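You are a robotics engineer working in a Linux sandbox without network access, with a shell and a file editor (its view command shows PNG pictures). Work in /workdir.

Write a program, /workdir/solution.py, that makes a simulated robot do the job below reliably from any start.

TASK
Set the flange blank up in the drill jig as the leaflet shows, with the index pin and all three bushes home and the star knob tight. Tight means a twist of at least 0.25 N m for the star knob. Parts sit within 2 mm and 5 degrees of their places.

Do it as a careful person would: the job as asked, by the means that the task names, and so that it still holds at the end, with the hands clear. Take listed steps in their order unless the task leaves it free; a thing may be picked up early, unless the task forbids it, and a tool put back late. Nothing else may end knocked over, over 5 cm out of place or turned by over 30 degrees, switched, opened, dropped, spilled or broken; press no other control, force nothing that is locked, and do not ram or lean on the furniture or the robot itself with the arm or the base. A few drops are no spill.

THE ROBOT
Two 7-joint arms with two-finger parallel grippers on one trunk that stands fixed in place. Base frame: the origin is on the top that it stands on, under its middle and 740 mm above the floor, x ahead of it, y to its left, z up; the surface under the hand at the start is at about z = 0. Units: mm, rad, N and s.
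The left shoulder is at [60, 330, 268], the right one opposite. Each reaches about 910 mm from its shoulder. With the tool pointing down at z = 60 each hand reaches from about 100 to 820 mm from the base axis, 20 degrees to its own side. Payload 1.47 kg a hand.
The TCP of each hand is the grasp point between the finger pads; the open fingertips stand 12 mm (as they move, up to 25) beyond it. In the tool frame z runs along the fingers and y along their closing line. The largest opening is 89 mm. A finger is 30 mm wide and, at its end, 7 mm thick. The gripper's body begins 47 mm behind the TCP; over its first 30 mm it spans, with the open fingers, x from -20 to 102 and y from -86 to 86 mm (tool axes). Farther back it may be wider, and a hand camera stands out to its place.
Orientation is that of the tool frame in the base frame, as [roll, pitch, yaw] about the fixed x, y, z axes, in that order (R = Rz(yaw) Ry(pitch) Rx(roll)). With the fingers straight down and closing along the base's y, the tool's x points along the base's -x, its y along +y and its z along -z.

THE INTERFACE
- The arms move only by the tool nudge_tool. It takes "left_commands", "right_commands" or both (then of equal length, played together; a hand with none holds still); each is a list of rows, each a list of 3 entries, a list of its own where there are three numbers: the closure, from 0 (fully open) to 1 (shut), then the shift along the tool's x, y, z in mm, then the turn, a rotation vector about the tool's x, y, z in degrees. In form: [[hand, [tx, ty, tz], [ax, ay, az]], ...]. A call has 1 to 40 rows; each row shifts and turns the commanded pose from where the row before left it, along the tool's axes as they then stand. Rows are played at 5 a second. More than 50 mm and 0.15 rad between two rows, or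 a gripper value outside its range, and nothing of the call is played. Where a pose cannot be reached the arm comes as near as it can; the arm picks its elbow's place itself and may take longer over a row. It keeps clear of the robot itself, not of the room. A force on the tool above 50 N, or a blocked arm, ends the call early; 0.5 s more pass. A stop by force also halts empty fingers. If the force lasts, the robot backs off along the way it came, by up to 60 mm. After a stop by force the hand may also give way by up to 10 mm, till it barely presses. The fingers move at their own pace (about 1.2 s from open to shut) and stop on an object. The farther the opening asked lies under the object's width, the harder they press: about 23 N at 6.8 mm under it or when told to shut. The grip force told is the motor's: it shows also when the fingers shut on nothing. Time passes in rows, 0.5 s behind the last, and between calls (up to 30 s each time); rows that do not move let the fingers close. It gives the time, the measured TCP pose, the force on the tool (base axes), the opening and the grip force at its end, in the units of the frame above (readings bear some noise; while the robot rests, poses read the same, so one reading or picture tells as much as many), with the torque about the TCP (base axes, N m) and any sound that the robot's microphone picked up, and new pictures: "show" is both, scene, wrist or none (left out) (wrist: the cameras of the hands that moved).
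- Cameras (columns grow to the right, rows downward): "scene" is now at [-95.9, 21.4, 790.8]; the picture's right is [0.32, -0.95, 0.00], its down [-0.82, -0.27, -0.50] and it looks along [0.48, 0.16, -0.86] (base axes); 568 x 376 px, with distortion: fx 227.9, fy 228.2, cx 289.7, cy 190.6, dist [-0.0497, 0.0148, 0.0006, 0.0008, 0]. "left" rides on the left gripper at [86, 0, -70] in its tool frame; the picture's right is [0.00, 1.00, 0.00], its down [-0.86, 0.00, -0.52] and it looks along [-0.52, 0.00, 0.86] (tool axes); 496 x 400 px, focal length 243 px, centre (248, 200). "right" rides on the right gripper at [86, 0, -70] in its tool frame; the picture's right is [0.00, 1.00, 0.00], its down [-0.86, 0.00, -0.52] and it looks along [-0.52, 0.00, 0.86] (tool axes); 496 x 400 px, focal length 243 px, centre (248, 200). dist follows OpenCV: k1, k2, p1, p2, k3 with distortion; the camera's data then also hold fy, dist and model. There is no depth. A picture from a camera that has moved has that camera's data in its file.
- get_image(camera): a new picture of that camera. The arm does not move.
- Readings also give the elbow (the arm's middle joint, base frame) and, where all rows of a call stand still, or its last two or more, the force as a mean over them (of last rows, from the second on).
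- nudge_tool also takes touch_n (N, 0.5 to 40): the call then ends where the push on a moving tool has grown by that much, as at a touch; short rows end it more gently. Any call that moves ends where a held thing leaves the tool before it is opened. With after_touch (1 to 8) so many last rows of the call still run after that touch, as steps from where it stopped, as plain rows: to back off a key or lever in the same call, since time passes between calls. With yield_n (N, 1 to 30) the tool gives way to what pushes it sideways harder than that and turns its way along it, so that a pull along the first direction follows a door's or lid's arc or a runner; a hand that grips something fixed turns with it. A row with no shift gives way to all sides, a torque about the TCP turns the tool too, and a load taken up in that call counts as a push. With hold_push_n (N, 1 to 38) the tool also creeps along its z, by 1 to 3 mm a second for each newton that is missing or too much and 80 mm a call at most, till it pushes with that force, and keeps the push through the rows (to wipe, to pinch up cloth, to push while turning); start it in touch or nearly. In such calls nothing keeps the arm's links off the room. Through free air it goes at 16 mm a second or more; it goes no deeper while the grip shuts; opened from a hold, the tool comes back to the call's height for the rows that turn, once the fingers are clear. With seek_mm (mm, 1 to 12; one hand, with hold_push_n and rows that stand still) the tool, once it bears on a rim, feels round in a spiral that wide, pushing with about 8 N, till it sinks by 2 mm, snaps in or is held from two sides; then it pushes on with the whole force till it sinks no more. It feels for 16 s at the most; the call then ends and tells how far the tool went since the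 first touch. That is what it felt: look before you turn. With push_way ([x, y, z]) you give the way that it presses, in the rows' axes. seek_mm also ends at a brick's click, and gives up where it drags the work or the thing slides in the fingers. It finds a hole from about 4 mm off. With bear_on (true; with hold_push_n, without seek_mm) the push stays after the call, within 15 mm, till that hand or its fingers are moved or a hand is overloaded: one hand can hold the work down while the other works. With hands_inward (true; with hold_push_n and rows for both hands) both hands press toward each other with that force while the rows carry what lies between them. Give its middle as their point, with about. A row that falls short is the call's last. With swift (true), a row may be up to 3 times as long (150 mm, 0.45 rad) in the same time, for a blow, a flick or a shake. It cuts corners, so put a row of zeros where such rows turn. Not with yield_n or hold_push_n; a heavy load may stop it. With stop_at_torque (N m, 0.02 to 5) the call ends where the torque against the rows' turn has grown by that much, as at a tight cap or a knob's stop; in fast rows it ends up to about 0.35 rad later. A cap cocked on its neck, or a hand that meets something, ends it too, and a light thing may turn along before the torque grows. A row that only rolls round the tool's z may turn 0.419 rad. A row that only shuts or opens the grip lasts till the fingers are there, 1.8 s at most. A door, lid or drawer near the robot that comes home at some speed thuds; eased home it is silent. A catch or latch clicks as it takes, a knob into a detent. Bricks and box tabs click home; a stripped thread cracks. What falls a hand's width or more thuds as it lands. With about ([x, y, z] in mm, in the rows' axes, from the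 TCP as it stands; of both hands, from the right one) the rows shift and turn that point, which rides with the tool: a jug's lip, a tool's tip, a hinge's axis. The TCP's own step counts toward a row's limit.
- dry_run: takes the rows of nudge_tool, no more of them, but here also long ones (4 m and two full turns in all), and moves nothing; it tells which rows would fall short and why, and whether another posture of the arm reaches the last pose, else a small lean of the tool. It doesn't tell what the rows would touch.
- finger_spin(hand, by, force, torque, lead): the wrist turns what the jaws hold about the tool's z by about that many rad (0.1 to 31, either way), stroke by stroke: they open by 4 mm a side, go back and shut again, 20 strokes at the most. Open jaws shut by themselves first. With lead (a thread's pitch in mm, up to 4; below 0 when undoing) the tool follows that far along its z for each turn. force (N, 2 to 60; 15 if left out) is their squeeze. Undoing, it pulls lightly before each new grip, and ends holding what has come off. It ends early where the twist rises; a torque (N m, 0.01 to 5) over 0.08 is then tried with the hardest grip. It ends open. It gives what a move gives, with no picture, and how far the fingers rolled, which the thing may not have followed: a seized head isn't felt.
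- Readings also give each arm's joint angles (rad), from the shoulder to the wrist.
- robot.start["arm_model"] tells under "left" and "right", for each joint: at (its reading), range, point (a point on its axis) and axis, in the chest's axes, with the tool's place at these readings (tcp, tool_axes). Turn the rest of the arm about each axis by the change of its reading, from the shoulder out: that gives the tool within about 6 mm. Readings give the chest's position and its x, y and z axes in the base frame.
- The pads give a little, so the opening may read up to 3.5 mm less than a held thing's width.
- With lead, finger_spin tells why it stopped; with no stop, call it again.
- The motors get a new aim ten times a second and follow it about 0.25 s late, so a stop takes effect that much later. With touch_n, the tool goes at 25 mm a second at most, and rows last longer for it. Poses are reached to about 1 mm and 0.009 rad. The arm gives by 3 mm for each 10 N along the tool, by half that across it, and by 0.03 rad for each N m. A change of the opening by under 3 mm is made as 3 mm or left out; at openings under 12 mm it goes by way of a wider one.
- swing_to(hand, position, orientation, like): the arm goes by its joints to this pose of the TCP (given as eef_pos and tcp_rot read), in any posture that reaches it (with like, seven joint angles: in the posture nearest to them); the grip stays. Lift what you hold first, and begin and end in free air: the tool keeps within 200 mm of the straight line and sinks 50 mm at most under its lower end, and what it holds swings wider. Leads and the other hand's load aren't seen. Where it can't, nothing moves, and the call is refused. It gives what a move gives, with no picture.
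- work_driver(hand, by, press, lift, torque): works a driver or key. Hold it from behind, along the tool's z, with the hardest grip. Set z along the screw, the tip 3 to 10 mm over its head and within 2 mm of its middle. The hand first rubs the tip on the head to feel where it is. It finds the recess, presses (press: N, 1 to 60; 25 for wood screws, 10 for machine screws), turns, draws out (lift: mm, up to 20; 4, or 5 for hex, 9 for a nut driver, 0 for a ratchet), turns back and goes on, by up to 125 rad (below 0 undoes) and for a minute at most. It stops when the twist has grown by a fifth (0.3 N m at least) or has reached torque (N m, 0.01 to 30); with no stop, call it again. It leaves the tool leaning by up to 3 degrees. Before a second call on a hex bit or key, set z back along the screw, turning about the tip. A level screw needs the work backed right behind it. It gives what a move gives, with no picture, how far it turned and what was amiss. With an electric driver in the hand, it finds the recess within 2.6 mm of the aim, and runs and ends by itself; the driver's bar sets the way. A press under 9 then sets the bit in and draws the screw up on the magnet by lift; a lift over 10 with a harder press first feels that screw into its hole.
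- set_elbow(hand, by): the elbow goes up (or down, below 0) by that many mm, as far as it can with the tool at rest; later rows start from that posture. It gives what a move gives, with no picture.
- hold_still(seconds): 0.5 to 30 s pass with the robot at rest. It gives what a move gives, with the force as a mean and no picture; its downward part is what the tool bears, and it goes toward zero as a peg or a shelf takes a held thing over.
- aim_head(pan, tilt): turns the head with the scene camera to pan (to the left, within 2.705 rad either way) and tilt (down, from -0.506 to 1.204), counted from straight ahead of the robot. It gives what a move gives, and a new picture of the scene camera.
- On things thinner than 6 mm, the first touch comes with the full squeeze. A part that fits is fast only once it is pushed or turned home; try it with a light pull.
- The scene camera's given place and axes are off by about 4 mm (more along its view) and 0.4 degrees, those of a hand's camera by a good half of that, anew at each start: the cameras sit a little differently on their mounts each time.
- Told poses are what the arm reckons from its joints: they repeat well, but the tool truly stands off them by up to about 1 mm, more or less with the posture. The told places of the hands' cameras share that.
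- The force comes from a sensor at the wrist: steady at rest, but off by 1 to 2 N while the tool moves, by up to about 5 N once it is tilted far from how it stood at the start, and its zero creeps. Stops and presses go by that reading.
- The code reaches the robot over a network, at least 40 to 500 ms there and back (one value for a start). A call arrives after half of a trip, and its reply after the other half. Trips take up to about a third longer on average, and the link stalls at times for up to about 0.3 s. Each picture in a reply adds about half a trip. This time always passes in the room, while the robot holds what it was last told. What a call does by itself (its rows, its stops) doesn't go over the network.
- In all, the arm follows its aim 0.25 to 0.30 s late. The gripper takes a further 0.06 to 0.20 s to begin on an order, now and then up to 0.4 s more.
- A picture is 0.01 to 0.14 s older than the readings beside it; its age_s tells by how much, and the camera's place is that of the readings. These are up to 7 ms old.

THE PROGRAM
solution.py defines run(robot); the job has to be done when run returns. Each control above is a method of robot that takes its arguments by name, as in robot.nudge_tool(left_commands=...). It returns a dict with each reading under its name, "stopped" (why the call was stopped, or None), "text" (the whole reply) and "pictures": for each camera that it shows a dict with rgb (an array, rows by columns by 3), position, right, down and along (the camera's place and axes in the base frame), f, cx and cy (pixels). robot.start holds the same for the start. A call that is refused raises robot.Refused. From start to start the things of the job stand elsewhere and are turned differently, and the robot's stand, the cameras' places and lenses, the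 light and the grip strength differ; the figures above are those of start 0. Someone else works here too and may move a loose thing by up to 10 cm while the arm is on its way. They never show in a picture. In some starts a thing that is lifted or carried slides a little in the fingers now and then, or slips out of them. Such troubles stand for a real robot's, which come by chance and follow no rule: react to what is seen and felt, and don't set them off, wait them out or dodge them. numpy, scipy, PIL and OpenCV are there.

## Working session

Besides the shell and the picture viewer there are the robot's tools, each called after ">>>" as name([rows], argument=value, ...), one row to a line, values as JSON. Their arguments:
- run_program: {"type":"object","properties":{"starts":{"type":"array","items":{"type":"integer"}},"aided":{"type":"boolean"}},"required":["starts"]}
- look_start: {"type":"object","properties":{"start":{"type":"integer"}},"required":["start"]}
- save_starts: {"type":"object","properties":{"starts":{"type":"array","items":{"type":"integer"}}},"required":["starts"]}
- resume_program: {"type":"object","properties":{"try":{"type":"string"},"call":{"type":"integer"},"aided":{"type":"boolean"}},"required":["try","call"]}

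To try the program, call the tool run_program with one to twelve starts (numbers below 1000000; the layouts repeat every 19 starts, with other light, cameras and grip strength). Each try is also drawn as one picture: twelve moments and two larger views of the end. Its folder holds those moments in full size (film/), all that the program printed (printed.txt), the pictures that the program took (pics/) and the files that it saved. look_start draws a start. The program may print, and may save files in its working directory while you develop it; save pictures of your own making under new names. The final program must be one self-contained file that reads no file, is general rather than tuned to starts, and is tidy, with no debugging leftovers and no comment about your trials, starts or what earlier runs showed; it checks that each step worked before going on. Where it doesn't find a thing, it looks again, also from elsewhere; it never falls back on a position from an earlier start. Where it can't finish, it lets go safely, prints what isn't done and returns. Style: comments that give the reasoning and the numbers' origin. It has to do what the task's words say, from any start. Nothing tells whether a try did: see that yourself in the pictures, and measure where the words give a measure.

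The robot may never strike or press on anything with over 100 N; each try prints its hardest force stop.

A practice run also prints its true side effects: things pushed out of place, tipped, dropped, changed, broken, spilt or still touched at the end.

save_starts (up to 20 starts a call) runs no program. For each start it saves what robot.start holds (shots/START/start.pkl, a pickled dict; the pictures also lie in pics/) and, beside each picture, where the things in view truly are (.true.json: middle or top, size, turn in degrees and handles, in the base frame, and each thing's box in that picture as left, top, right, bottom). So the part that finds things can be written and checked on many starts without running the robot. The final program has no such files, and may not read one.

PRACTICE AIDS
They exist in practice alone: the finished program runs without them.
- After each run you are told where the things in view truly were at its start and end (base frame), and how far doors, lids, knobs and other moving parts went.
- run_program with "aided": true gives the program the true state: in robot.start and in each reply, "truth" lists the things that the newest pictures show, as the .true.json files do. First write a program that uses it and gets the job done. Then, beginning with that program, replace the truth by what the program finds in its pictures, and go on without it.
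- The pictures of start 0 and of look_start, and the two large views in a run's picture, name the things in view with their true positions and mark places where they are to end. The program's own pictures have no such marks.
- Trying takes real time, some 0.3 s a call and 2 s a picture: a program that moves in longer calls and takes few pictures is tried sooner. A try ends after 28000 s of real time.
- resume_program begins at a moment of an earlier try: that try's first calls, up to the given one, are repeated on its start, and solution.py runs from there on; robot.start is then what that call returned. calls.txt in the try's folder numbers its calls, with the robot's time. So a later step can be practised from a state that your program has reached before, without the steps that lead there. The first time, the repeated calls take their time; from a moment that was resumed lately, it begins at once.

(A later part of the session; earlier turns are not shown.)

```bash
cd /workdir && ls && wc -l src/*.py && cat src/1_head.py src/2_shapes.py
```

```text
__pycache__
dev
pics
runs
shots
solution.py
src
start0
   49 src/1_head.py
  208 src/2_shapes.py
  266 src/3_vision.py
  200 src/4_bench.py
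  196 src/5_arm.py
  599 src/6_job.py
 1518 total
"""Sets the flange blank up in the drill jig, in the leaflet's order: blank, jig plate, index pin, three bushes,
clamp washer, star knob.

Only the hand cameras are used. They survey the bench, calibrate themselves on the empty jig, and then follow each
part: on the bench, in the fingers and in its seat. Lengths are in mm, angles in degrees, forces in N.
"""
import functools
import itertools
import math
from collections import Counter, namedtuple

import cv2
import numpy as np
from scipy.ndimage import map_coordinates
from scipy.optimize import least_squares
from scipy.spatial.transform import Rotation

UP = np.array([0.0, 0.0, 1.0])


class Setback(Exception):
    """A step did not work; it may be tried again."""


class Slipped(Setback):
    """The part has left the fingers."""


def turn(axis, angle):
    return Rotation.from_euler(axis, angle, degrees=True).as_matrix()


def wrap(angle, period=360.0):
    return (angle + period / 2) % period - period / 2


def heading(vector):
    return math.degrees(math.atan2(vector[1], vector[0]))


def apart(a, b):
    """Distance between two points as seen from above."""
    return math.hypot(a[0] - b[0], a[1] - b[1])


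def at_height(point, z):
    return np.array([point[0], point[1], z], float)


# ---------------------------------------------------------------------------------------------------------------------
# The things. All sizes were measured on the parts. A part's frame has its origin in the middle of its foot and z along
# its axis; x points to the plate's tail, to the jig's post and to a lobe of the knob.

# Colour classes: mean and spread of (log brightness, greenness, warmth), once a picture is scaled to the bench's green.
COLOURS = {'bench': ((-0.15, 0.165, -0.01), (0.35, 0.035, 0.05)), 'steel': ((0.30, 0.00, 0.00), (0.33, 0.045, 0.05)),
           'slate': ((-0.27, 0.02, -0.13), (0.20, 0.030, 0.04)), 'black': ((-1.10, 0.00, 0.00), (0.42, 0.070, 0.08)),
           'blue': ((-0.25, -0.08, -0.90), (0.50, 0.080, 0.20)), 'red': ((-0.35, -0.46, 1.05), (0.50, 0.130, 0.30)),
           'brass': ((0.00, 0.11, 0.90), (0.45, 0.060, 0.13)), 'wood': ((0.00, 0.05, 0.60), (0.35, 0.045, 0.12)),
           'lid': ((-0.30, 0.33, -0.05), (0.35, 0.050, 0.08))}
PAPER = len(COLOURS)                        # a further label, which colour alone does not give
BENCH_RGB = np.array([0.83, 1.0, 0.84])     # the bench's colour under light that makes steel neutral

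# Weights of red, green and blue whose sum is larger inside an edge than outside it.
BRIGHT, DARK = (0.33, 0.33, 0.33), (-0.33, -0.33, -0.33)
BLUISH, NOT_BLUE, DARK_BLUE = (-0.6, -0.3, 0.9), (0.6, 0.3, -0.9), (0.0, -0.4, -0.6)
REDDISH, BRASSY, NOT_GREEN = (0.9, -0.6, -0.3), (1.0, 0.0, -0.7), (0.6, -1.0, 0.4)
FAR, NEAR, ALL = -1, 1, 0       # the side of an outline, seen from the camera, on which it shows as a clean edge

Solid = namedtuple('Solid', 'discs foot top colour')    # the convex hull of discs (x, y, radius) between two heights
Edge = namedtuple('Edge', 'points outward weights side')


class Shape(namedtuple('Shape', 'solids holes edges')):
    """Holes are (radius, height of the mouth, +1 if it faces up or -1, 'hole' if it looks dark or 'mirror')."""

    @property
    def body(self):
        return max(self.solids, key=lambda solid: max(math.hypot(x, y) + radius for x, y, radius in solid.discs))

    @property
    def height(self):
        return max(solid.top for solid in self.solids)


POST = 74.0                                             # from the stud to the index pin
BUSH_HOLES = [turn('z', angle) @ [39.0, 0, 0] for angle in (180, 60, -60)]


def rod(radius, foot, top, colour, x=0.0, y=0.0):
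    return Solid([(x, y, radius)], foot, top, colour)


def ring(radius, z, weights, side=ALL, x=0.0, y=0.0, arc=(0, 360), lobes=0.0):
    """A round edge, with a point about every 2 mm; with lobes, the six-lobed outline of the knob."""
    count = int(np.clip(radius * math.radians(arc[1] - arc[0]) / 2, 24, 72))
    angle = np.radians(np.linspace(*arc, count, endpoint=False))
    reach = radius + lobes * np.cos(6 * angle)
    facing = angle + np.arctan(6 * lobes * np.sin(6 * angle) / reach)
    return Edge(np.c_[x + reach * np.cos(angle), y + reach * np.sin(angle), np.full(count, z)],
                np.c_[np.cos(facing), np.sin(facing), np.zeros(count)], weights, side)


def straight(start, end, z, weights, side):
    """A straight edge with the outside on its right."""
    points = np.linspace([*start, z], [*end, z], 20)
    outward = np.cross(points[-1] - points[0], UP)
    return Edge(points, np.tile(outward / np.linalg.norm(outward), (20, 1)), weights, side)


def plate_outline(z, side):
    flank = math.degrees(math.acos((54 - 13) / POST))   # where the straight flanks leave the disc and the tail
    cos, sin = math.cos(math.radians(flank)), math.sin(math.radians(flank))
    return [ring(53.8, z, BLUISH, side, arc=(flank, 360 - flank)),
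            ring(12.8, z, BLUISH, side, x=POST, arc=(-flank, flank)),
            straight((POST + 12.8 * cos, 12.8 * sin), (53.8 * cos, 53.8 * sin), z, BLUISH, side),
            straight((53.8 * cos, -53.8 * sin), (POST + 12.8 * cos, -12.8 * sin), z, BLUISH, side)]


# A hole in the plate shows its dark wall on the far side, and what lies under the plate on the near side.
PLATE_HOLES = [(7.2, 11.8, x, y) for x, y, _ in BUSH_HOLES] + [(5.2, 11.8, POST, 0), (18.1, 25.8, 0, 0)]
PLATE_TOP = plate_outline(11.6, FAR) + [ring(radius, z, weights, side, x, y) for radius, z, x, y in PLATE_HOLES
                                        for weights, side in ((DARK_BLUE, FAR), (NOT_BLUE, NEAR))]
BASE_CORNERS = np.array([(-80, -68), (108.5, -68), (108.5, 68), (-80, 68)])
BOLTS = BASE_CORNERS - 12 * np.sign(BASE_CORNERS)
SHAPES = {
    'jig': Shape([Solid([(x, y, 8) for x, y in BASE_CORNERS - 8 * np.sign(BASE_CORNERS)], 0, 16, 'slate'),
                  rod(32, 16, 26, 'steel'), rod(12, 16, 35.5, 'steel', x=POST), rod(12, 26, 46, 'steel'),
                  rod(5, 46, 82, 'steel'), *[rod(8.5, 16, 22, 'steel', x, y) for x, y in BOLTS]], [],
                 [ring(31.8, 25.5, BRIGHT), ring(11.8, 35.2, BRIGHT, x=POST), ring(5.3, 35.2, DARK, x=POST)]
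                 + [straight(0.9 * a + 0.1 * b, 0.1 * a + 0.9 * b, 15, NOT_GREEN, FAR)
                    for a, b in zip(BASE_CORNERS, np.roll(BASE_CORNERS, -1, axis=0))]),
    'flange blank': Shape([rod(50, 0, 10, 'steel'), rod(18, 10, 30, 'steel')], [(12, 30, 1, 'mirror')],
                          [ring(49.6, 10, BRIGHT), ring(12.0, 29.7, DARK)]),
    'jig plate': Shape([Solid([(0, 0, 54), (40, 0, 31.5), (POST, 0, 13)], 0, 12, 'blue'), rod(24, 12, 26, 'blue')],
                       [(18, 26, 1, 'mirror')], PLATE_TOP + plate_outline(1.2, NEAR)),
    'index pin': Shape([rod(5, 0, 26, 'steel'), rod(9, 26, 44, 'red')], [],
                       [ring(8.4, 43.7, REDDISH, FAR), ring(8.4, 26.3, REDDISH, NEAR)]),
    'drill bush': Shape([rod(7, 0, 11, 'steel'), rod(10, 11, 23, 'steel')], [(3.5, 23, 1, 'hole'), (3.2, 0, -1, 'hole')],
                        [ring(9.7, 22.8, BRIGHT)]),
    'clamp washer': Shape([rod(23, 0, 9, 'brass')], [(5.5, 9, 1, 'mirror')],
                          [ring(22.7, 8.7, BRASSY), ring(5.4, 8.7, DARK)]),
    'star knob': Shape([rod(11, 0, 14, 'black'), Solid([(*turn('z', 60 * i)[:2, 0] * 14.5, 6) for i in range(6)],
                                                       14, 28, 'black')], [],
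                       [ring(19.2, 27.6, DARK, FAR, lobes=1.9), ring(20.1, 14.4, DARK, NEAR, lobes=1.7)]),
}
# The yaws to be told apart in the things that are not round.
YAWS = {'jig': range(0, 360, 6), 'jig plate': range(0, 360, 10), 'star knob': range(0, 60, 10)}


class Thing:
    """A shape at a place: `at` is its origin and `axes` its frame, both in the base frame."""

    def __init__(self, name, at, axes=None, edges=None):
        self.name, self.shape = name, SHAPES[name]
        self.edges = edges or self.shape.edges      # those by which it is to be measured
        self.at = np.array(at, float)
        self.axes = np.eye(3) if axes is None else axes
        self.match = 0.0        # how well the pictures agreed with it, 1 at best

    @property
    def yaw(self):
        return heading(self.axes[:, 0])

    @property
    def tilt(self):
        return math.degrees(math.acos(np.clip(self.axes[2, 2], -1, 1)))

    @property
    def lean(self):
        """The heading towards which it is tilted."""
        return heading(self.axes[:, 2])

    @property
    def lies(self):
        return 45 < self.tilt < 135

    @property
    def middle(self):
        return self.place([0, 0, self.shape.height / 2])

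    @property
    def size(self):
        """How far it reaches from its middle."""
        return np.linalg.norm(self.outline() - self.middle, axis=1).max()

    @property
    def floor(self):
        return self.outline()[:, 2].min()

    @property
    def spins(self):
        """The axes about which a turn would show."""
        return [self.axes[:, 2]] if self.name in YAWS else []

    def place(self, points):
        return np.asarray(points, float) @ self.axes.T + self.at

    def moved(self, shift, spin=(0, 0, 0)):
        """A copy, shifted and turned about its origin by a rotation vector."""
        axes = Rotation.from_rotvec(spin, degrees=True).as_matrix() @ self.axes
        return Thing(self.name, self.at + shift, axes, self.edges)

    def carried(self, at, axes):
        """From the frame of a tool to the base frame."""
        return Thing(self.name, at + axes @ self.at, axes @ self.axes)

    def relative(self, at, axes):
        """From the base frame to the frame of a tool."""
        return Thing(self.name, (self.at - at) @ axes, axes.T @ self.axes)

    def rims(self, solid):
        """Points round a solid's foot and round its top."""
        flat = np.concatenate([CIRCLE * radius + [x, y, 0] for x, y, radius in solid.discs])
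        return self.place(flat + solid.foot * UP), self.place(flat + solid.top * UP)

    def outline(self):
        return np.concatenate([rim for solid in self.shape.solids for rim in self.rims(solid)])

    def hides(self, points, eye, own):
        """Which points does this upright thing hide from the eye? They may be its `own`, which lie on its walls."""
        start = (points - self.at) @ self.axes
        ray = (eye - self.at) @ self.axes - start
        hidden = np.zeros(len(points), bool)
        for solid in self.shape.solids:
            enter = np.maximum(solid.foot - start[:, 2], 1.0) / ray[:, 2]
            leave = (solid.top - start[:, 2]) / ray[:, 2]
            for x, y, radius in solid.discs:
                offset = start[:, :2] - [x, y]
                nearest = np.clip(-(offset * ray[:, :2]).sum(1) / ((ray[:, :2] ** 2).sum(1) + 1e-9), enter, leave)
                gap = np.linalg.norm(offset + nearest[:, None] * ray[:, :2], axis=1)
                on_wall = (start[:, 2] > solid.foot - 0.5) & (np.linalg.norm(offset, axis=1) < radius + 2)
                hidden |= (solid.top > start[:, 2] + 1.5) & (gap < radius + 1.5) & ~(on_wall & own)
        return hidden


CIRCLE = np.array([turn('z', angle)[:, 0] for angle in range(0, 360, 15)])


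def fingertip(opening):
    """How far the fingertips stand beyond the TCP: they swing on 55 mm links, from 12 mm when open to 25 mm."""
    return math.sqrt(55 ** 2 - (opening / 2 - 9) ** 2) - 30.04


def finger_boxes(opening):
    """Tip, pad and linkage of both fingers, each as two opposite corners in the tool frame."""
    y, z = opening / 2, fingertip(opening)
    boxes = np.array([[[-15, y, z - 20], [15, y + 7, z]], [[-15, y, z - 45], [15, y + 13, z - 20]],
                      [[-20, y, -50], [20, y + 42, z - 40]]])
    return np.concatenate([boxes, boxes * [1, -1, 1]])


def box_points(box, spacing):
    """A lattice of points that fills a box."""
    ranges = [np.linspace(low, high, math.ceil(abs(high - low) / spacing) + 1) for low, high in zip(*box)]
    return np.stack(np.meshgrid(*ranges), -1).reshape(-1, 3)
```

```bash
cd /workdir && cat src/3_vision.py
```

```text
# ---------------------------------------------------------------------------------------------------------------------
# Seeing

class Grid(namedtuple('Grid', 'x y cell columns rows')):
    """A level raster: columns run along the base's x from `x`, rows along its y from `y`."""

    @classmethod
    def around(cls, point, reach, cell):
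        half = math.ceil(reach / cell)
        return cls(point[0] - half * cell, point[1] - half * cell, cell, 2 * half + 1, 2 * half + 1)

    def index(self, points):
        return (np.asarray(points)[..., :2] - [self.x, self.y]) / self.cell

    def point(self, column, row):
        return np.array([self.x + column * self.cell, self.y + row * self.cell, 0.0])

    def read(self, image, points):
        index = np.clip(np.rint(self.index(points)).astype(int), 0, [self.columns - 1, self.rows - 1])
        return image[index[..., 1], index[..., 0]]


def fill_hull(image, points, value):
    cv2.fillConvexPoly(image, cv2.convexHull(np.rint(points * 16).astype(np.int32)), value, shift=4)


class View:
    """A hand camera's picture. `mount` holds that camera's offset from its told place: 3 shifts, then 3 turns."""

    def __init__(self, picture, mount, tool_at, tool_axes, opening):
        self.mount, self.tool_at, self.tool_axes = mount, tool_at, tool_axes
        self.told_at = np.array(picture['position'], float)
        self.told_axes = Rotation.from_matrix(np.array([picture[k] for k in ('right', 'down', 'along')]).T).as_matrix()
        # The told centre counts from the picture's corner, array indices from the middle of the corner pixel.
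        self.lens = np.array([[picture['f'], 0, picture['cx'] - 0.5], [0, picture['f'], picture['cy'] - 0.5], [0, 0, 1]])
        rgb = cv2.GaussianBlur(picture['rgb'].astype(np.float32), (0, 0), 0.6) + 1

        gripper = np.zeros(rgb.shape[:2], np.uint8)
        gripper[-25:] = 1       # the gripper's body shows along the lower edge
        for box in finger_boxes(opening):
            fill_hull(gripper, self.project(box_points(box, 100) @ tool_axes.T + tool_at), 1)
        margin = 5 if mount.any() else 13       # an uncalibrated camera misplaces the fingers by up to 6 pixels
        self.clear = cv2.dilate(gripper, np.ones((margin, margin), np.uint8)) == 0

        # Exposure and colour cast are taken from the bench: from the green pixels in front of the robot.
        pixels = np.rint(self.project(box_points([[100, -420, 0], [650, 600, 0]], 8))).astype(int)
        sample = rgb[tuple(pixels[self.shows(pixels)].T[::-1])]
        green = sample[(sample[:, 1] > 1.08 * sample[:, ::2].max(1)) & (sample[:, 1] > 35)]
        bench = np.median(green, axis=0) if len(green) > 20 else BENCH_RGB * 115
        self.rgb = rgb * (BENCH_RGB / bench).astype(np.float32)
        r, g, b = cv2.split(self.rgb)
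        light = (r + g + b) / 3
        traits = np.log(light), (g - (r + b) / 2) / (light + 0.1), (r - b) / (light + 0.1)
        self.labels = np.argmin([sum(((t - m) / s) ** 2 for t, m, s in zip(traits, *colour))
                                 for colour in COLOURS.values()], axis=0).astype(np.uint8)
        self.tops = np.zeros(light.shape, np.float32)       # the heights of the known things in the picture

    def camera(self, mount=None):
        mount = self.mount if mount is None else mount
        return (self.told_at + self.told_axes @ mount[:3],
                self.told_axes @ Rotation.from_rotvec(mount[3:], degrees=True).as_matrix())

    def project(self, points, mount=None):
        eye, axes = self.camera(mount)
        rays = (points - eye) @ axes @ self.lens.T
        return rays[..., :2] / np.maximum(rays[..., 2:], 1e-6)

    def shows(self, pixels):
        index = np.clip(np.rint(pixels), -1, 9999).astype(int)
        inside = (index >= 4).all(-1) & (index < np.array(self.clear.shape[::-1]) - 4).all(-1)
        return inside & self.clear[index[..., 1] * inside, index[..., 0] * inside]

    def mask(self, colour):
        return (self.labels == list(COLOURS).index(colour)) & self.clear

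    def allow_for(self, things, sought):
        """Notes where known things show. Those of the same colour as the sought part are left out of the picture."""
        names, expected = list(COLOURS), np.zeros_like(self.labels)
        solids = [(np.concatenate(thing.rims(solid)), solid.colour) for thing in things for solid in thing.shape.solids]
        for points, colour in sorted(solids, key=lambda solid: solid[0][:, 2].max()):
            fill_hull(self.tops, self.project(points), float(points[:, 2].max()))
            fill_hull(expected, self.project(points), names.index(colour))
        # In shade the jig's base is as dark as the knob, but its red is a tenth weaker than its blue.
        base = (expected == names.index('slate')) & (self.rgb[..., 0] < 0.97 * self.rgb[..., 2])
        self.labels[base & self.mask('black')] = names.index('slate')
        alike = np.isin(expected, [names.index(solid.colour) for solid in SHAPES[sought].solids])
        self.clear &= cv2.dilate(alike.astype(np.uint8), disc(3)) == 0

    def warp(self, grid, z):
        """The map from the cells of a grid at height z to the pixels."""
        eye, axes = self.camera()
        return self.lens @ axes.T @ np.c_[[grid.cell, 0, 0], [0, grid.cell, 0], [grid.x, grid.y, z] - eye]

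    def flatten(self, image, grid, z):
        """The image as it would look from straight above if all in it lay at height z."""
        warp = self.warp(grid, z)
        flat = cv2.warpPerspective(image.astype(np.float32), warp, (grid.columns, grid.rows),
                                   flags=cv2.INTER_LINEAR | cv2.WARP_INVERSE_MAP)
        depth = warp[2, 0] * np.arange(grid.columns) + warp[2, 1] * np.arange(grid.rows)[:, None] + warp[2, 2]
        return flat * (depth > 0)

    def mark_paper(self, mask, grid):
        """Paper is as pale as steel, and is told from it by showing on a masked part of the bench."""
        covered = cv2.warpPerspective(mask, self.warp(grid, 0), self.clear.shape[::-1]) > 0
        self.labels[covered & self.mask('steel')] = PAPER


def trace_edges(view, thing, reach, others):
    """Looks for the thing's edges within `reach` pixels of where they should show.

    Returns the model points that were found, their pixels, the edges' normals there, and the number looked for.
    """
    edges = thing.edges
    local = np.concatenate([edge.points for edge in edges])
    outward = np.concatenate([edge.outward for edge in edges]) @ thing.axes.T
    weights = np.concatenate([[edge.weights] * len(edge.points) for edge in edges])
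    side = np.concatenate([[edge.side] * len(edge.points) for edge in edges])
    points, eye = thing.place(local), view.camera()[0]
    pixels = view.project(points)
    along = view.project(points + 0.1 * np.cross(thing.axes[:, 2], outward)) - pixels
    normals = along[:, ::-1] * [-1, 1] / (np.linalg.norm(along, axis=1)[:, None] + 1e-9)
    wanted = view.shows(pixels) & (side * (outward * (eye - points)).sum(1) >= 0)
    for blocker in [thing, *others]:
        wanted &= ~blocker.hides(points, eye, blocker is thing)
    local, pixels, normals, weights = local[wanted], pixels[wanted], normals[wanted], weights[wanted]

    steps = np.arange(-reach - 0.5, reach + 0.51, 0.25)
    probes = pixels[:, None] + normals[:, None] * steps[:, None]
    profile = sum(weights[:, c, None] * map_coordinates(view.rgb[..., c], [probes[..., 1], probes[..., 0]],
                                                        prefilter=False, mode='nearest') for c in range(3))
    drop = (profile[:, :-4] - profile[:, 4:]) * view.shows(probes[:, 2:-2])     # over one pixel
    best, each = drop.argmax(1), np.arange(len(drop))
    peak = np.clip(best, 1, drop.shape[1] - 2)
    before, top, after = drop[each, peak - 1], drop[each, peak], drop[each, peak + 1]
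    found = (best == peak) & (top > 0.025) & (before > 0) & (after > 0)         # the grain is about 0.01
    offset = steps[2 + peak] + 0.125 * (before - after) / np.minimum(before - 2 * top + after, -1e-9)
    return local[found], (pixels + normals * offset[:, None])[found], normals[found], len(drop)


def fit_edges(thing, views, shifts, spins=(), others=(), reaches=(4, 2.5, 1.5), calibrate=False):
    """Moves a copy of the thing along `shifts` and about `spins` till its edges lie on those in the pictures.

    With `calibrate`, the mount of the camera that took them is fitted as well. The copy's match is the share of the
    visible edge points that end within 0.8 pixels of an edge, in the worst view.
    """
    shifts, spins = np.reshape(shifts, (-1, 3)), np.reshape(spins, (-1, 3))
    count = len(shifts) + len(spins)

    def trial(values):
        return thing.moved(values[:len(shifts)] @ shifts, values[len(shifts):count] @ spins)

    def misses(values):
        moved, mount = trial(values), values[count:] if calibrate else None
        return [((view.project(moved.place(local), mount) - pixels) * normals).sum(1)
                for view, (local, pixels, normals, _) in zip(views, traces)]

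    def cost(values):
        # Weak priors: what the pictures leave open stays put, and mounts are off by about 2 mm and 0.3 degrees.
        prior = values[count:] / [2, 2, 2, 0.3, 0.3, 0.3] * 0.25 if calibrate else []
        return np.concatenate([*misses(values), 0.05 * values[:count], np.tile(prior, 16)])

    for reach in reaches:
        traces = [trace_edges(view, thing, reach, others) for view in views]
        start = np.r_[np.zeros(count), views[0].mount if calibrate else []]
        values = least_squares(cost, start, loss='cauchy', f_scale=max(0.4, reach / 5), max_nfev=10).x
        hits = [(np.abs(gaps) < 0.8).sum() for gaps in misses(values)]
        thing = trial(values)
        if calibrate:
            views[0].mount[:] = values[count:]
    thing.match = min(hit / max(trace[3], 12) for hit, trace in zip(hits, traces))
    return thing


def draw(thing, eye, grid, z):
    """What the thing should show to the eye, flattened as in View.flatten: a mask for each colour, and its outline.

    Polished steel looks bright where it mirrors the ceiling. Where it mirrors the bench, it gets no colour.
    """
    def flat(points):
        return grid.index(eye + (points - eye) * ((z - eye[2]) / (points[:, 2:] - eye[2])))

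    def bright(normals):
        facing = normals @ ray
        return (facing < 0) & (ray[2] - 2 * facing * normals[..., 2] > 0)

    names = [None, 'mirror', 'hole', *COLOURS]
    canvas = np.zeros((grid.rows, grid.columns), np.uint8)
    ray = (thing.middle - eye) / np.linalg.norm(thing.middle - eye)
    eye_height = (eye - thing.at) @ thing.axes[:, 2]
    for solid in sorted(thing.shape.solids, key=lambda s: -abs((s.foot + s.top) / 2 - eye_height)):
        rims = np.array([flat(rim) for rim in thing.rims(solid)])
        colour, dull = names.index(solid.colour), solid.colour != 'steel'
        fill_hull(canvas, rims.reshape(-1, 2), colour if dull else names.index('mirror'))
        if not dull and (wall := bright(CIRCLE @ thing.axes.T)).any():
            fill_hull(canvas, rims[:, wall].reshape(-1, 2), colour)
        if not solid.foot < eye_height < solid.top:
            end = int(eye_height > solid.top)
            shows = dull or bright(thing.axes[:, 2] * (2 * end - 1))
            fill_hull(canvas, rims[end], colour if shows else names.index('mirror'))
    for radius, mouth, facing, look in thing.shape.holes:
        if (eye_height - mouth) * facing > 0:
            dark = look == 'hole' and bright(thing.axes[:, 2] * facing)
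            fill_hull(canvas, flat(thing.place(CIRCLE * radius + mouth * UP)), names.index('hole' if dark else 'mirror'))
    masks = {names[label]: (canvas == label).astype(np.float32) for label in np.unique(canvas) if label > 1}
    return masks, (canvas > 0).astype(np.uint8)


def match_colours(guesses, views, reach):
    """Slides guesses at one place up to `reach` mm over the pictures, and returns the one that fits best, there.

    A pixel of the expected colour counts +1 and any other -1, so the guess that explains the most wins. The thing's
    own colour in a band round it counts against it: a patch of something larger is not the thing.
    """
    first = guesses[0]
    cell = max(0.7, first.size / 30)
    margin = math.ceil(reach / cell)
    stencil = Grid.around(first.middle, 1.4 * first.size + 7, cell)
    area = Grid(stencil.x - margin * cell, stencil.y - margin * cell, cell, *[stencil.rows + 2 * margin] * 2)
    main, eyes = first.shape.body.colour, [view.camera()[0] for view in views]

    @functools.cache
    def evidence(view, colour, z):
        seen = view.clear & (view.mask(main) | (view.tops <= z))        # a higher thing may stand before it
        if main == 'steel':     # it would not show against paper
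            seen &= view.labels != PAPER
        shown = view.flatten(seen & ~view.mask(main) if colour == 'hole' else seen & view.mask(colour), area, z)
        if first.name == 'drill bush':      # steel between two pieces of wood is the brush's ferrule
            wood = np.argwhere(cv2.erode(view.flatten(view.mask('wood'), area, z), disc(2 / cell)) > 0.5)
            if len(wood):
                fill_hull(shown, wood[:, ::-1], 0)
        if (first.name, colour) == ('index pin', 'steel'):      # anything as pale but twice as wide is not its shank
            shown -= cv2.morphologyEx(shown, cv2.MORPH_OPEN, disc(10 / cell))
        return shown, view.flatten(seen, area, z)

    results = []
    for guess in guesses:
        z = round(guess.middle[2])
        score, possible = np.zeros((2 * margin + 1,) * 2, np.float32), 50 / cell ** 2
        for view, eye in zip(views, eyes):
            masks, body = draw(guess, eye, stencil, z)
            blur = 1.0 + np.linalg.norm(eye - guess.at) / view.lens[0, 0]       # 1 mm and a pixel
            band = cv2.dilate(body, disc((blur + 4) / cell)) - cv2.dilate(body, disc(blur / cell))
            votes = -cv2.matchTemplate(evidence(view, main, z)[0], band.astype(np.float32), cv2.TM_CCORR)
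            for colour, mask in masks.items():
                shown, seen = evidence(view, colour, z)
                votes += cv2.matchTemplate(2 * shown - seen, mask, cv2.TM_CCORR)
                possible += (seen[margin:-margin, margin:-margin] * mask).sum()
            # An uncalibrated camera misplaces things by about 4 mm, so its votes mostly count that far round.
            score += votes if view.mount.any() else 0.2 * votes + 0.8 * cv2.dilate(votes, disc(4 / cell))
        _, best, _, (column, row) = cv2.minMaxLoc(score)
        results.append((best, best / possible, guess, np.array([column - margin, row - margin, 0]) * cell))
    _, match, guess, shift = max(results, key=lambda result: result[0])
    thing = guess.moved(shift)
    thing.match = match
    return thing


@functools.cache
def kernel(width):
    return cv2.getStructuringElement(cv2.MORPH_ELLIPSE, (width, width))


def disc(radius):
    return kernel(2 * round(radius) + 1)
```

```bash
cd /workdir && cat src/4_bench.py src/5_arm.py
```

```text
# ---------------------------------------------------------------------------------------------------------------------
# What stands where

AREA = Grid(-40.0, -720.0, 3.0, 300, 510)       # all of the bench that the arms can reach
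LEAFLET = (193.0, 420.0, 265.0)                 # depth, width and height of the folded card
MAST_RADIUS = 65.0                              # the post under the head, at the base frame's origin
CLUTTER_HEIGHT = 75.0                           # nothing else on the bench is higher than the tin of paste, 70 mm
# A toppled part lies level on its head, or on the rims of head and foot: the pin then slopes by 9 degrees, the bush by
# 15 and the knob by 32. The pictures do not tell the small slopes from level, so the mean stands for both.
LYING_TILTS = {'index pin': [86], 'drill bush': [82], 'star knob': [58, 90]}


def rest(name, point, floor, yaw=0.0, tilt=0):
    """The part with its middle over the point, resting on a floor: upright (tilt 0), lying or upside down (180).

    A lying part's head points along yaw.
    """
    roll = 30 if 0 < tilt < 180 else 0      # a lying knob stands on two lobes
    thing = Thing(name, [0, 0, 0], turn('z', yaw) @ turn('y', tilt) @ turn('z', roll))
    return thing.moved(at_height(point - thing.middle, floor - thing.floor))


def recognise(name, point, views, reach, floor=0.0, lying=False):
    """The part near a point, in the stance whose colours suit the pictures best; it may be known to be `lying`.

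    The flat parts land as they were held. The black knob looks much the same either way up; triangulate tells that.
    """
    stances = [(yaw, tilt) for yaw in range(0, 360, 20) for tilt in LYING_TILTS.get(name, [])]
    if not lying:
        stances += [(yaw, 0) for yaw in YAWS.get(name, [0])] + [(0, 180)] * (name in ('index pin', 'drill bush'))
    part = match_colours([rest(name, point, floor, *stance) for stance in stances], views, reach)
    if part.lies:
        guesses = [rest(name, part.middle, floor, part.lean + yaw, part.tilt) for yaw in range(-12, 13, 4)]
        part = match_colours(guesses, views, 3)
    return part


def find_askew(name, point, views, reach):
    """The part near a point in whatever attitude, as when it has fallen on to other things or leans against them."""
    def turned(part, spin=(0, 0, 0), rise=0):
        moved = part.moved(0, spin)
        moved = moved.moved(part.middle - moved.middle + rise * UP)
        return moved.moved(max(-moved.floor, 0) * UP)       # not into the bench

    # It is where the views agree on a patch of its colour and size.
    part, area = Thing(name, [0, 0, 0]), Grid.around(point, reach, 2)
    patches = []
    for z in range(5, 100, 5):
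        votes = sum(view.flatten(view.mask(part.shape.body.colour), area, z) for view in views)
        spots = np.subtract(*[cv2.GaussianBlur(votes, (0, 0), k * part.size / area.cell) for k in (0.4, 1.2)])
        _, strength, _, cell = cv2.minMaxLoc(spots)
        patches.append((strength, area.point(*cell) + z * UP))
    part = part.moved(max(patches, key=lambda patch: patch[0])[1] - part.middle)
    rises = (-12, -4, 4)        # the patch is mostly its upper side
    if name == 'jig plate':
        part = match_colours([turned(part, yaw * UP, rise) for yaw in YAWS[name] for rise in rises], views, 25)
        rises = (-8, 0, 8)
    steepest = 180 if name in LYING_TILTS else 90 if name == 'clamp washer' else 45
    tilts = [0 * UP] + [tilt * axis for tilt in range(22, steepest + 1, 22) for axis in CIRCLE[::2]]
    part = match_colours([turned(part, tilt, rise) for tilt in tilts for rise in rises], views, 0.7 * part.size)
    for step in (15, 15, 8, 8, 8, 4, 4, 4, 2, 2):       # degrees, or thirds of a millimetre
        steps = (step, -step)
        guesses = [turned(part, each * axis) for axis in [*part.axes.T[:2], *part.spins] for each in steps]
        part = match_colours([part, *guesses, *[turned(part, rise=each / 3) for each in steps]], views, 4)
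    return part


def triangulate(part, views):
    """Measures a standing part by its edges in two views. Returns None if no standing part fits them."""
    def on_its_head(point):
        thing = rest(name, point, 0, best.yaw, 180)
        thing.match = best.match
        return thing

    name, head = part.name, part.shape.body
    guess = match_colours([rest(name, part.middle, part.floor, yaw) for yaw in YAWS.get(name, [0])], views[:1], 12)
    ray = views[0].camera()[0] - guess.place(head.top * UP)
    # Along the first view's ray it may also stand higher, on another thing, or lower, on the bench or on its head.
    heights = {round(z) for z in (part.floor, part.floor + 10, part.floor + 20, 0, -head.foot)}
    fits = [fit_edges(guess.moved(ray * (z - guess.at[2]) / ray[2]), views, np.eye(3), guess.spins) for z in heights]
    best = max(fits, key=lambda fit: fit.match)
    if best.match < (0.4 if best.at[2] < 3 else 0.6):       # to stand on another thing is the rarer case
        return None
    if name == 'star knob':     # upside down it shows its hole, less than half as bright as the rest
        grid = Grid.around(best.at, 12, 1)
        light = views[-1].flatten(views[-1].rgb.sum(2), grid, head.top)
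        hole = np.argwhere(light < 0.5 * np.median(light))
        if len(hole) > 25:      # square millimetres, of 70
            return on_its_head(grid.point(*hole.mean(0)[::-1]))
    if best.at[2] < -5:
        return on_its_head(best.at) if abs(best.at[2] + head.foot) < 4 else None
    if best.at[2] < 3:      # the bench's height is known better than the pictures tell it
        return fit_edges(best.moved(-best.at[2] * UP), views, np.eye(3)[:2], best.spins)
    return best


def leaflet_heights(bare, paper):
    """Finds the leaflet by its foot, a straight edge of paper with bench before and beside it. Returns its heights."""
    depth, width, height = LEAFLET
    cell = 2 * AREA.cell
    pad = round(260 / cell)
    images = [cv2.copyMakeBorder(image[::2, ::2].astype(np.float32), *[pad] * 4, cv2.BORDER_CONSTANT)
              for image in (bare, paper)]
    lattice = np.stack(np.meshgrid(*[np.arange(-pad, pad + 1) * cell] * 2), -1)

    def strip(points, yaw, behind, aside):
        u, v = np.moveaxis(points @ turn('z', yaw)[:2, :2], -1, 0)
        return (behind[0] < u) & (u < behind[1]) & (aside[0] <= abs(v)) & (abs(v) < aside[1]), u

    results = []
    for yaw in range(-46, 47, 2):       # it stands so that it can be read from the robot's side
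        card, before, beside = (strip(lattice, yaw, *limits)[0].astype(np.float32) for limits in (
            ((0, 40), (0, width / 2)), ((-20, 0), (0, width / 2)), ((0, 60), (width / 2, width / 2 + 20))))
        weights = before / before.sum() + beside / beside.sum() - 2 * card / card.sum(), card / card.sum()
        _, score, _, (column, row) = cv2.minMaxLoc(
            sum(cv2.matchTemplate(image, weight, cv2.TM_CCORR) for image, weight in zip(images, weights)))
        results.append((score, yaw, AREA.point(2 * column, 2 * row)))
    _, yaw, foot = max(results, key=lambda result: result[0])
    cells = np.stack(np.meshgrid(np.arange(AREA.columns), np.arange(AREA.rows)), -1) * AREA.cell + [AREA.x, AREA.y]
    inside, behind = strip(cells - foot[:2], yaw, (-4, depth + 60), (0, width / 2 + 6))
    return inside * np.minimum(20 + behind * height / (depth / 2), height + 10).astype(np.float32)


def footprint(thing, margin=0.0):
    """The heights of a thing over AREA, widened by a margin."""
    height = np.zeros((AREA.rows, AREA.columns), np.float32)
    for points in sorted((np.concatenate(thing.rims(solid)) for solid in thing.shape.solids),
                         key=lambda points: points[:, 2].max()):
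        fill_hull(height, AREA.index(points), float(points[:, 2].max()))
    return cv2.dilate(height, disc(margin / AREA.cell))


class Bench:
    """What a set of pictures from above tells about the bench."""

    def __init__(self, views, feet):
        self.views = views
        # Wherever a picture shows bare bench, the whole ray to it runs through free air.
        green = [cv2.erode(view.mask('bench').astype(np.uint8), disc(1)) for view in views]
        self.clutter = np.full((AREA.rows, AREA.columns), CLUTTER_HEIGHT, np.float32)
        for z in (60, 45, 30, 15, 0):
            self.clutter[np.max([view.flatten(mask, AREA, z) for view, mask in zip(views, green)], axis=0) > 0.5] = z
        self.bare = self.clutter == 0
        self.leaflet = leaflet_heights(self.bare, self.share('steel', 0))
        # The bush block and the brush are wooden and low; closing the mask takes in the brush's steel ferrule.
        wood = cv2.morphologyEx((self.share('wood', 16) > 0.5).astype(np.uint8), cv2.MORPH_OPEN, disc(1))
        self.wood = cv2.morphologyEx(wood, cv2.MORPH_CLOSE, disc(16)) > 0
        near_wood = cv2.dilate(self.wood.astype(np.uint8), disc(3)) > 0
        self.clutter[near_wood] = np.minimum(self.clutter[near_wood], 22)
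        self.clutter[self.leaflet > 0] = 0
        self.walls = self.leaflet.copy()        # all that is too tall to carry a part over
        fill_hull(self.walls, AREA.index(CIRCLE * MAST_RADIUS), LEAFLET[2])
        # No part is looked for on the leaflet, which has pictures of them all, on the arms' round white feet, or
        # behind the robot, where the bench ends.
        self.barred = cv2.dilate((self.leaflet > 0).astype(np.uint8), disc(2))
        self.barred[:, :round(-AREA.x / AREA.cell)] = 1
        for foot in feet:
            fill_hull(self.barred, AREA.index(at_height(foot, 0) + CIRCLE * 70), 1)
        for view in views:
            view.mark_paper(self.barred, AREA)

    def forget(self, things):
        """Takes things whose shapes are known off the map of clutter, with the shadows that they cast on it."""
        for thing in things:
            self.clutter[footprint(thing, 12) > 0] = 0
        self.clutter[self.wood] = np.maximum(self.clutter[self.wood], 22)

    def share(self, colour, z):
        """For each cell, the share of the pictures that show this colour there at height z."""
        seen = sum(view.flatten(view.clear, AREA, z) for view in self.views)
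        return sum(view.flatten(view.mask(colour), AREA, z) for view in self.views) / np.maximum(seen, 1)

    def search(self, name, known=()):
        """Places that may hold this part, the likeliest first. The `known` things are not taken for it."""
        body = SHAPES[name].body
        radius = max(math.hypot(x, y) + r for x, y, r in body.discs) if name != 'jig plate' else body.discs[0][2]
        # A lying part is lower than a standing one, so both heights are tried.
        share = np.maximum(*[self.share(body.colour, z) for z in (body.top - 2, min(body.top, radius))])
        spots = np.subtract(*[cv2.GaussianBlur(share, (0, 0), k * radius / AREA.cell) for k in (0.6, 1.4)])
        taken = sum(footprint(thing) for thing in known) + np.zeros_like(spots) > 0
        spots[taken | (self.barred > 0)] = 0
        found = []
        for _ in range(25):
            _, strength, _, (column, row) = cv2.minMaxLoc(spots)
            if strength < 0.06 or len(found) == (6 if name == 'drill bush' else 2):
                break
            cv2.circle(spots, (column, row), round(1.6 * radius / AREA.cell), 0, -1)
            point = AREA.point(column, row)
            # A part has bench all round it, but for its neighbours; the floor and the room have not.
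            if AREA.read(self.bare | taken | self.wood, point + CIRCLE * (1.2 * radius + 15)).mean() < 0.65:
                continue
            near = sorted((view for view in self.views if view.shows(view.project(point + body.top * UP))),
                          key=lambda view: np.linalg.norm(view.camera()[0] - point))[:3]
            thing = recognise(name, point, near, 0.4 * radius + 8)
            thing.match -= 0.5 * AREA.read(self.wood, thing.middle)
            if not AREA.read(self.barred, thing.middle) and all(apart(thing.middle, t.middle) > radius for t in found):
                found.append(thing)
        return sorted(found, key=lambda thing: -thing.match)


# ---------------------------------------------------------------------------------------------------------------------
# Moving

class Pose(namedtuple('Pose', 'at yaw pitch', defaults=[0.0])):
    """A pose of the TCP. At yaw 0 and pitch 0 the fingers point down and the hand's camera is on the robot's side.

    A negative pitch leans the hand over towards yaw, so that the camera comes on top.
    """

    @property
    def axes(self):
        return Rotation.from_euler('yz', [180 - self.pitch, self.yaw], degrees=True).as_matrix()

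    def shifted(self, shift):
        return self._replace(at=self.at + shift)

    def raised(self, z):
        return self._replace(at=at_height(self.at, max(z, self.at[2])))

    def is_near(self, other):
        return apart(self.at, other.at) < 8 and math.hypot(wrap(self.yaw - other.yaw), self.pitch - other.pitch) < 10


def pose_with(point, in_tool, yaw, pitch=0.0):
    """The pose that brings a point of the tool's frame to a point of the base frame."""
    pose = Pose(np.array(point, float), yaw, pitch)
    return pose.shifted(-pose.axes @ in_tool)


@functools.cache
def hand_points(opening):
    """Points that fill the fingers, the gripper's body, the camera and the wrist, in the tool frame."""
    body = [[[-20, -60, -77], [20, 60, -47]], [[20, -45, -110], [104, 45, -47]], [[-50, -55, -260], [55, 55, -77]]]
    return np.concatenate([box_points(box, 8) for box in finger_boxes(opening)] + [box_points(box, 22) for box in body])


class Obstacles:
    """Distances to all that a map of heights holds, the bench itself excepted; they are negative inside a thing."""
    # The heights that are told apart: just over the tops of the parts, of the jig's layers and of the tin.
    TOPS = np.array([10, 17, 24, 31, 37, 48, 62, 76, 110, 145, 180, 215, 250, 280], np.float32)

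    def __init__(self, heights):
        def depth(mask):
            return AREA.cell * cv2.distanceTransform(mask.astype(np.uint8), cv2.DIST_L2, 3).clip(0, 999)

        self.gaps = np.stack([depth(heights <= z) - depth(heights > z) for z in (0, *self.TOPS[:-1])], -1)

    def clearance(self, pose, points):
        points = (points @ pose.axes.T + pose.at).astype(np.float32)
        beside, above = AREA.read(self.gaps, points), points[:, 2:] - self.TOPS
        return float(np.where(above > 0, np.hypot(np.maximum(beside, 0), above), beside).min())


class Arm:
    """One arm with its gripper and camera."""

    def __init__(self, robot, side):
        self.robot, self.side, self.reply = robot, side, robot.start
        self.sense = 1 if side == 'left' else -1
        self.foot = np.array(robot.start['arm_model'][side]['point'][0], float)
        self.mount = np.zeros(6)
        self.jig_at = None      # the two arms' told poses differ by up to 2 mm, so each has its own place for the jig
        self.closure = 0.0
        self.held = None        # the part in the fingers, in the tool frame
        self.release = 0        # the pitch at which it can be put down
        self.take_stock()

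    def do(self, control, **options):
        """Calls a control. Returns why it stopped early, or an empty string."""
        self.reply = getattr(self.robot, control)(**options)
        stopped = self.reply['stopped'] or ''
        if self.held and ('left the tool' in stopped or self.opening < 4):
            lost, self.held = self.held, None
            self.take_stock()
            raise Slipped(f'the {lost.name} slipped out of the fingers')
        return stopped

    @property
    def at(self):
        return np.array(self.reply[self.side + '_eef_pos'], float)

    @property
    def axes(self):
        return Rotation.from_euler('xyz', self.reply[self.side + '_tcp_rot']).as_matrix()

    @property
    def opening(self):
        return self.reply[self.side + '_grip_width']

    def take_stock(self):
        """Rows are relative, so counting on from the measured pose makes up for the error that is left."""
        self.aim_axes = self.axes
        self.aim = Pose(self.at, heading(self.axes[:, 1]) - 90, math.degrees(math.atan2(*-self.axes[2, [0, 2]])))

    def twist(self, pose):
        """The yaw as the last joint feels it: it can turn from 0 to 360, counted from straight out of the arm's foot."""
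        return self.sense * (pose.yaw - heading(pose.at - self.foot)) % 360

    def may_reach(self, pose):
        """A quick test. With the wrist, 247 mm behind the TCP, at 200 mm from the foot, the elbow is fully folded."""
        return 212 < apart(pose.at - 247 * pose.axes[:, 2], self.foot) < 830 and 25 < self.twist(pose) < 335

    def facing(self, point, twist, pitch=0.0):
        return Pose(np.array(point, float), heading(np.subtract(point, self.foot)) + self.sense * twist, pitch)

    def between(self, start, end, share):
        return self.facing(start.at + share * (end.at - start.at),
                           self.twist(start) + share * (self.twist(end) - self.twist(start)),
                           start.pitch + share * (end.pitch - start.pitch))

    def steps(self, path, step):
        """The poses along a path, each within a row's limits of the last: 50 mm and 8.6 degrees, or 24 of pure roll."""
        poses = []
        for start, end in zip([self.aim, *path], path):
            length = np.linalg.norm(end.at - start.at)
            probes = [self.between(start, end, share) for share in np.linspace(0, 1, 11)]
            angle = 10 * max(math.hypot(wrap(b.yaw - a.yaw), b.pitch - a.pitch) for a, b in zip(probes, probes[1:]))
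            rolls = length == 0 and start.pitch == end.pitch == 0 and bool(poses)
            count = math.ceil(max(length / step, angle / (22.5 if rolls else 7.5)))
            poses += [self.between(start, end, (i + 1) / count) for i in range(count)]
        return poses

    def rows(self, poses):
        frames = [(self.aim.at, self.aim_axes)] + [(pose.at, pose.axes) for pose in poses]
        return [[self.closure, ((next_at - at) @ axes).tolist(),
                 Rotation.from_matrix(axes.T @ next_axes).as_rotvec(degrees=True).tolist()]
                for (at, axes), (next_at, next_axes) in zip(frames, frames[1:])]

    def reaches(self, path):
        poses = self.steps(path, 48)
        thinned = poses[::-math.ceil(len(poses) / 30)][::-1]        # a dry run takes 40 rows, which may be long
        return 'would fall short' not in self.robot.dry_run(**{self.side + '_commands': self.rows(thinned)})['text']

    def play(self, rows, **options):
        for first in range(0, len(rows), 40):
            stopped = self.do('nudge_tool', **{self.side + '_commands': rows[first:first + 40]}, **options)
            if stopped:
                return stopped
        return ''

    def still(self, count):
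        return [[self.closure, [0, 0, 0], [0, 0, 0]]] * count

    def go(self, *path, step=48.0, settle=False):
        """Follows a path through free air."""
        stopped = self.play(self.rows(self.steps(path, step)) + self.still(2 * settle))
        self.aim, self.aim_axes = path[-1], path[-1].axes
        astray = np.linalg.norm(self.at - self.aim.at) > 12 or np.abs(self.axes - self.aim_axes).max() > 0.08
        if stopped or astray or settle:
            self.take_stock()
        if stopped or astray:
            raise Setback(f'the {self.side} hand did not arrive: {stopped or "out of reach"}')

    def unfold(self, pose):
        """Goes to a pose with the elbow straight above the arm's line, which leaves all joints the most play."""
        like = [-self.sense * math.radians(heading(pose.at - self.foot)), -0.3, 0, 2.05, 0, 1.3,
                math.radians(self.twist(pose) - 180)]
        self.do('swing_to', hand=self.side, position=pose.at.tolist(), like=like,
                orientation=Rotation.from_matrix(pose.axes).as_euler('xyz').tolist())
        self.take_stock()

    def raise_elbow(self):
        """Left to itself, the elbow wanders round and down from its 560 mm, till a joint is at its limit."""
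        if self.reply[self.side + '_elbow'][2] < 460:
            self.do('set_elbow', hand=self.side, by=300)
            self.take_stock()

    def feel(self, pose, force, step=4.0):
        """Goes slowly to a pose. Tells whether it touched something on the way."""
        stopped = self.play(self.rows(self.steps([pose], step)), touch_n=force)
        self.take_stock()
        return bool(stopped)

    def push(self, force, seconds, path=(), **options):
        """Pushes straight down with a steady force, along a path if one is given."""
        self.play(self.rows(self.steps(path, 48)) + self.still(round(5 * seconds)),
                  hold_push_n=force, push_way=(-UP @ self.aim_axes).tolist(), **options)
        self.take_stock()

    def grip(self, opening):
        self.closure = max(1 - opening / 89, 0.0)
        self.play(self.still(1))

    def let_go(self):
        """Opens the fingers, by 8 mm a side if they are shut, and lifts them clear."""
        self.held = None
        self.grip(self.opening + 16 * (self.closure == 1))
        self.take_stock()
        self.go(self.aim.shifted(45 * UP), step=23)

    def look(self):
        self.play(self.still(1), show='wrist')
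        self.take_stock()
        return View(self.reply['pictures'][self.side], self.mount, self.at, self.axes, self.opening)
```

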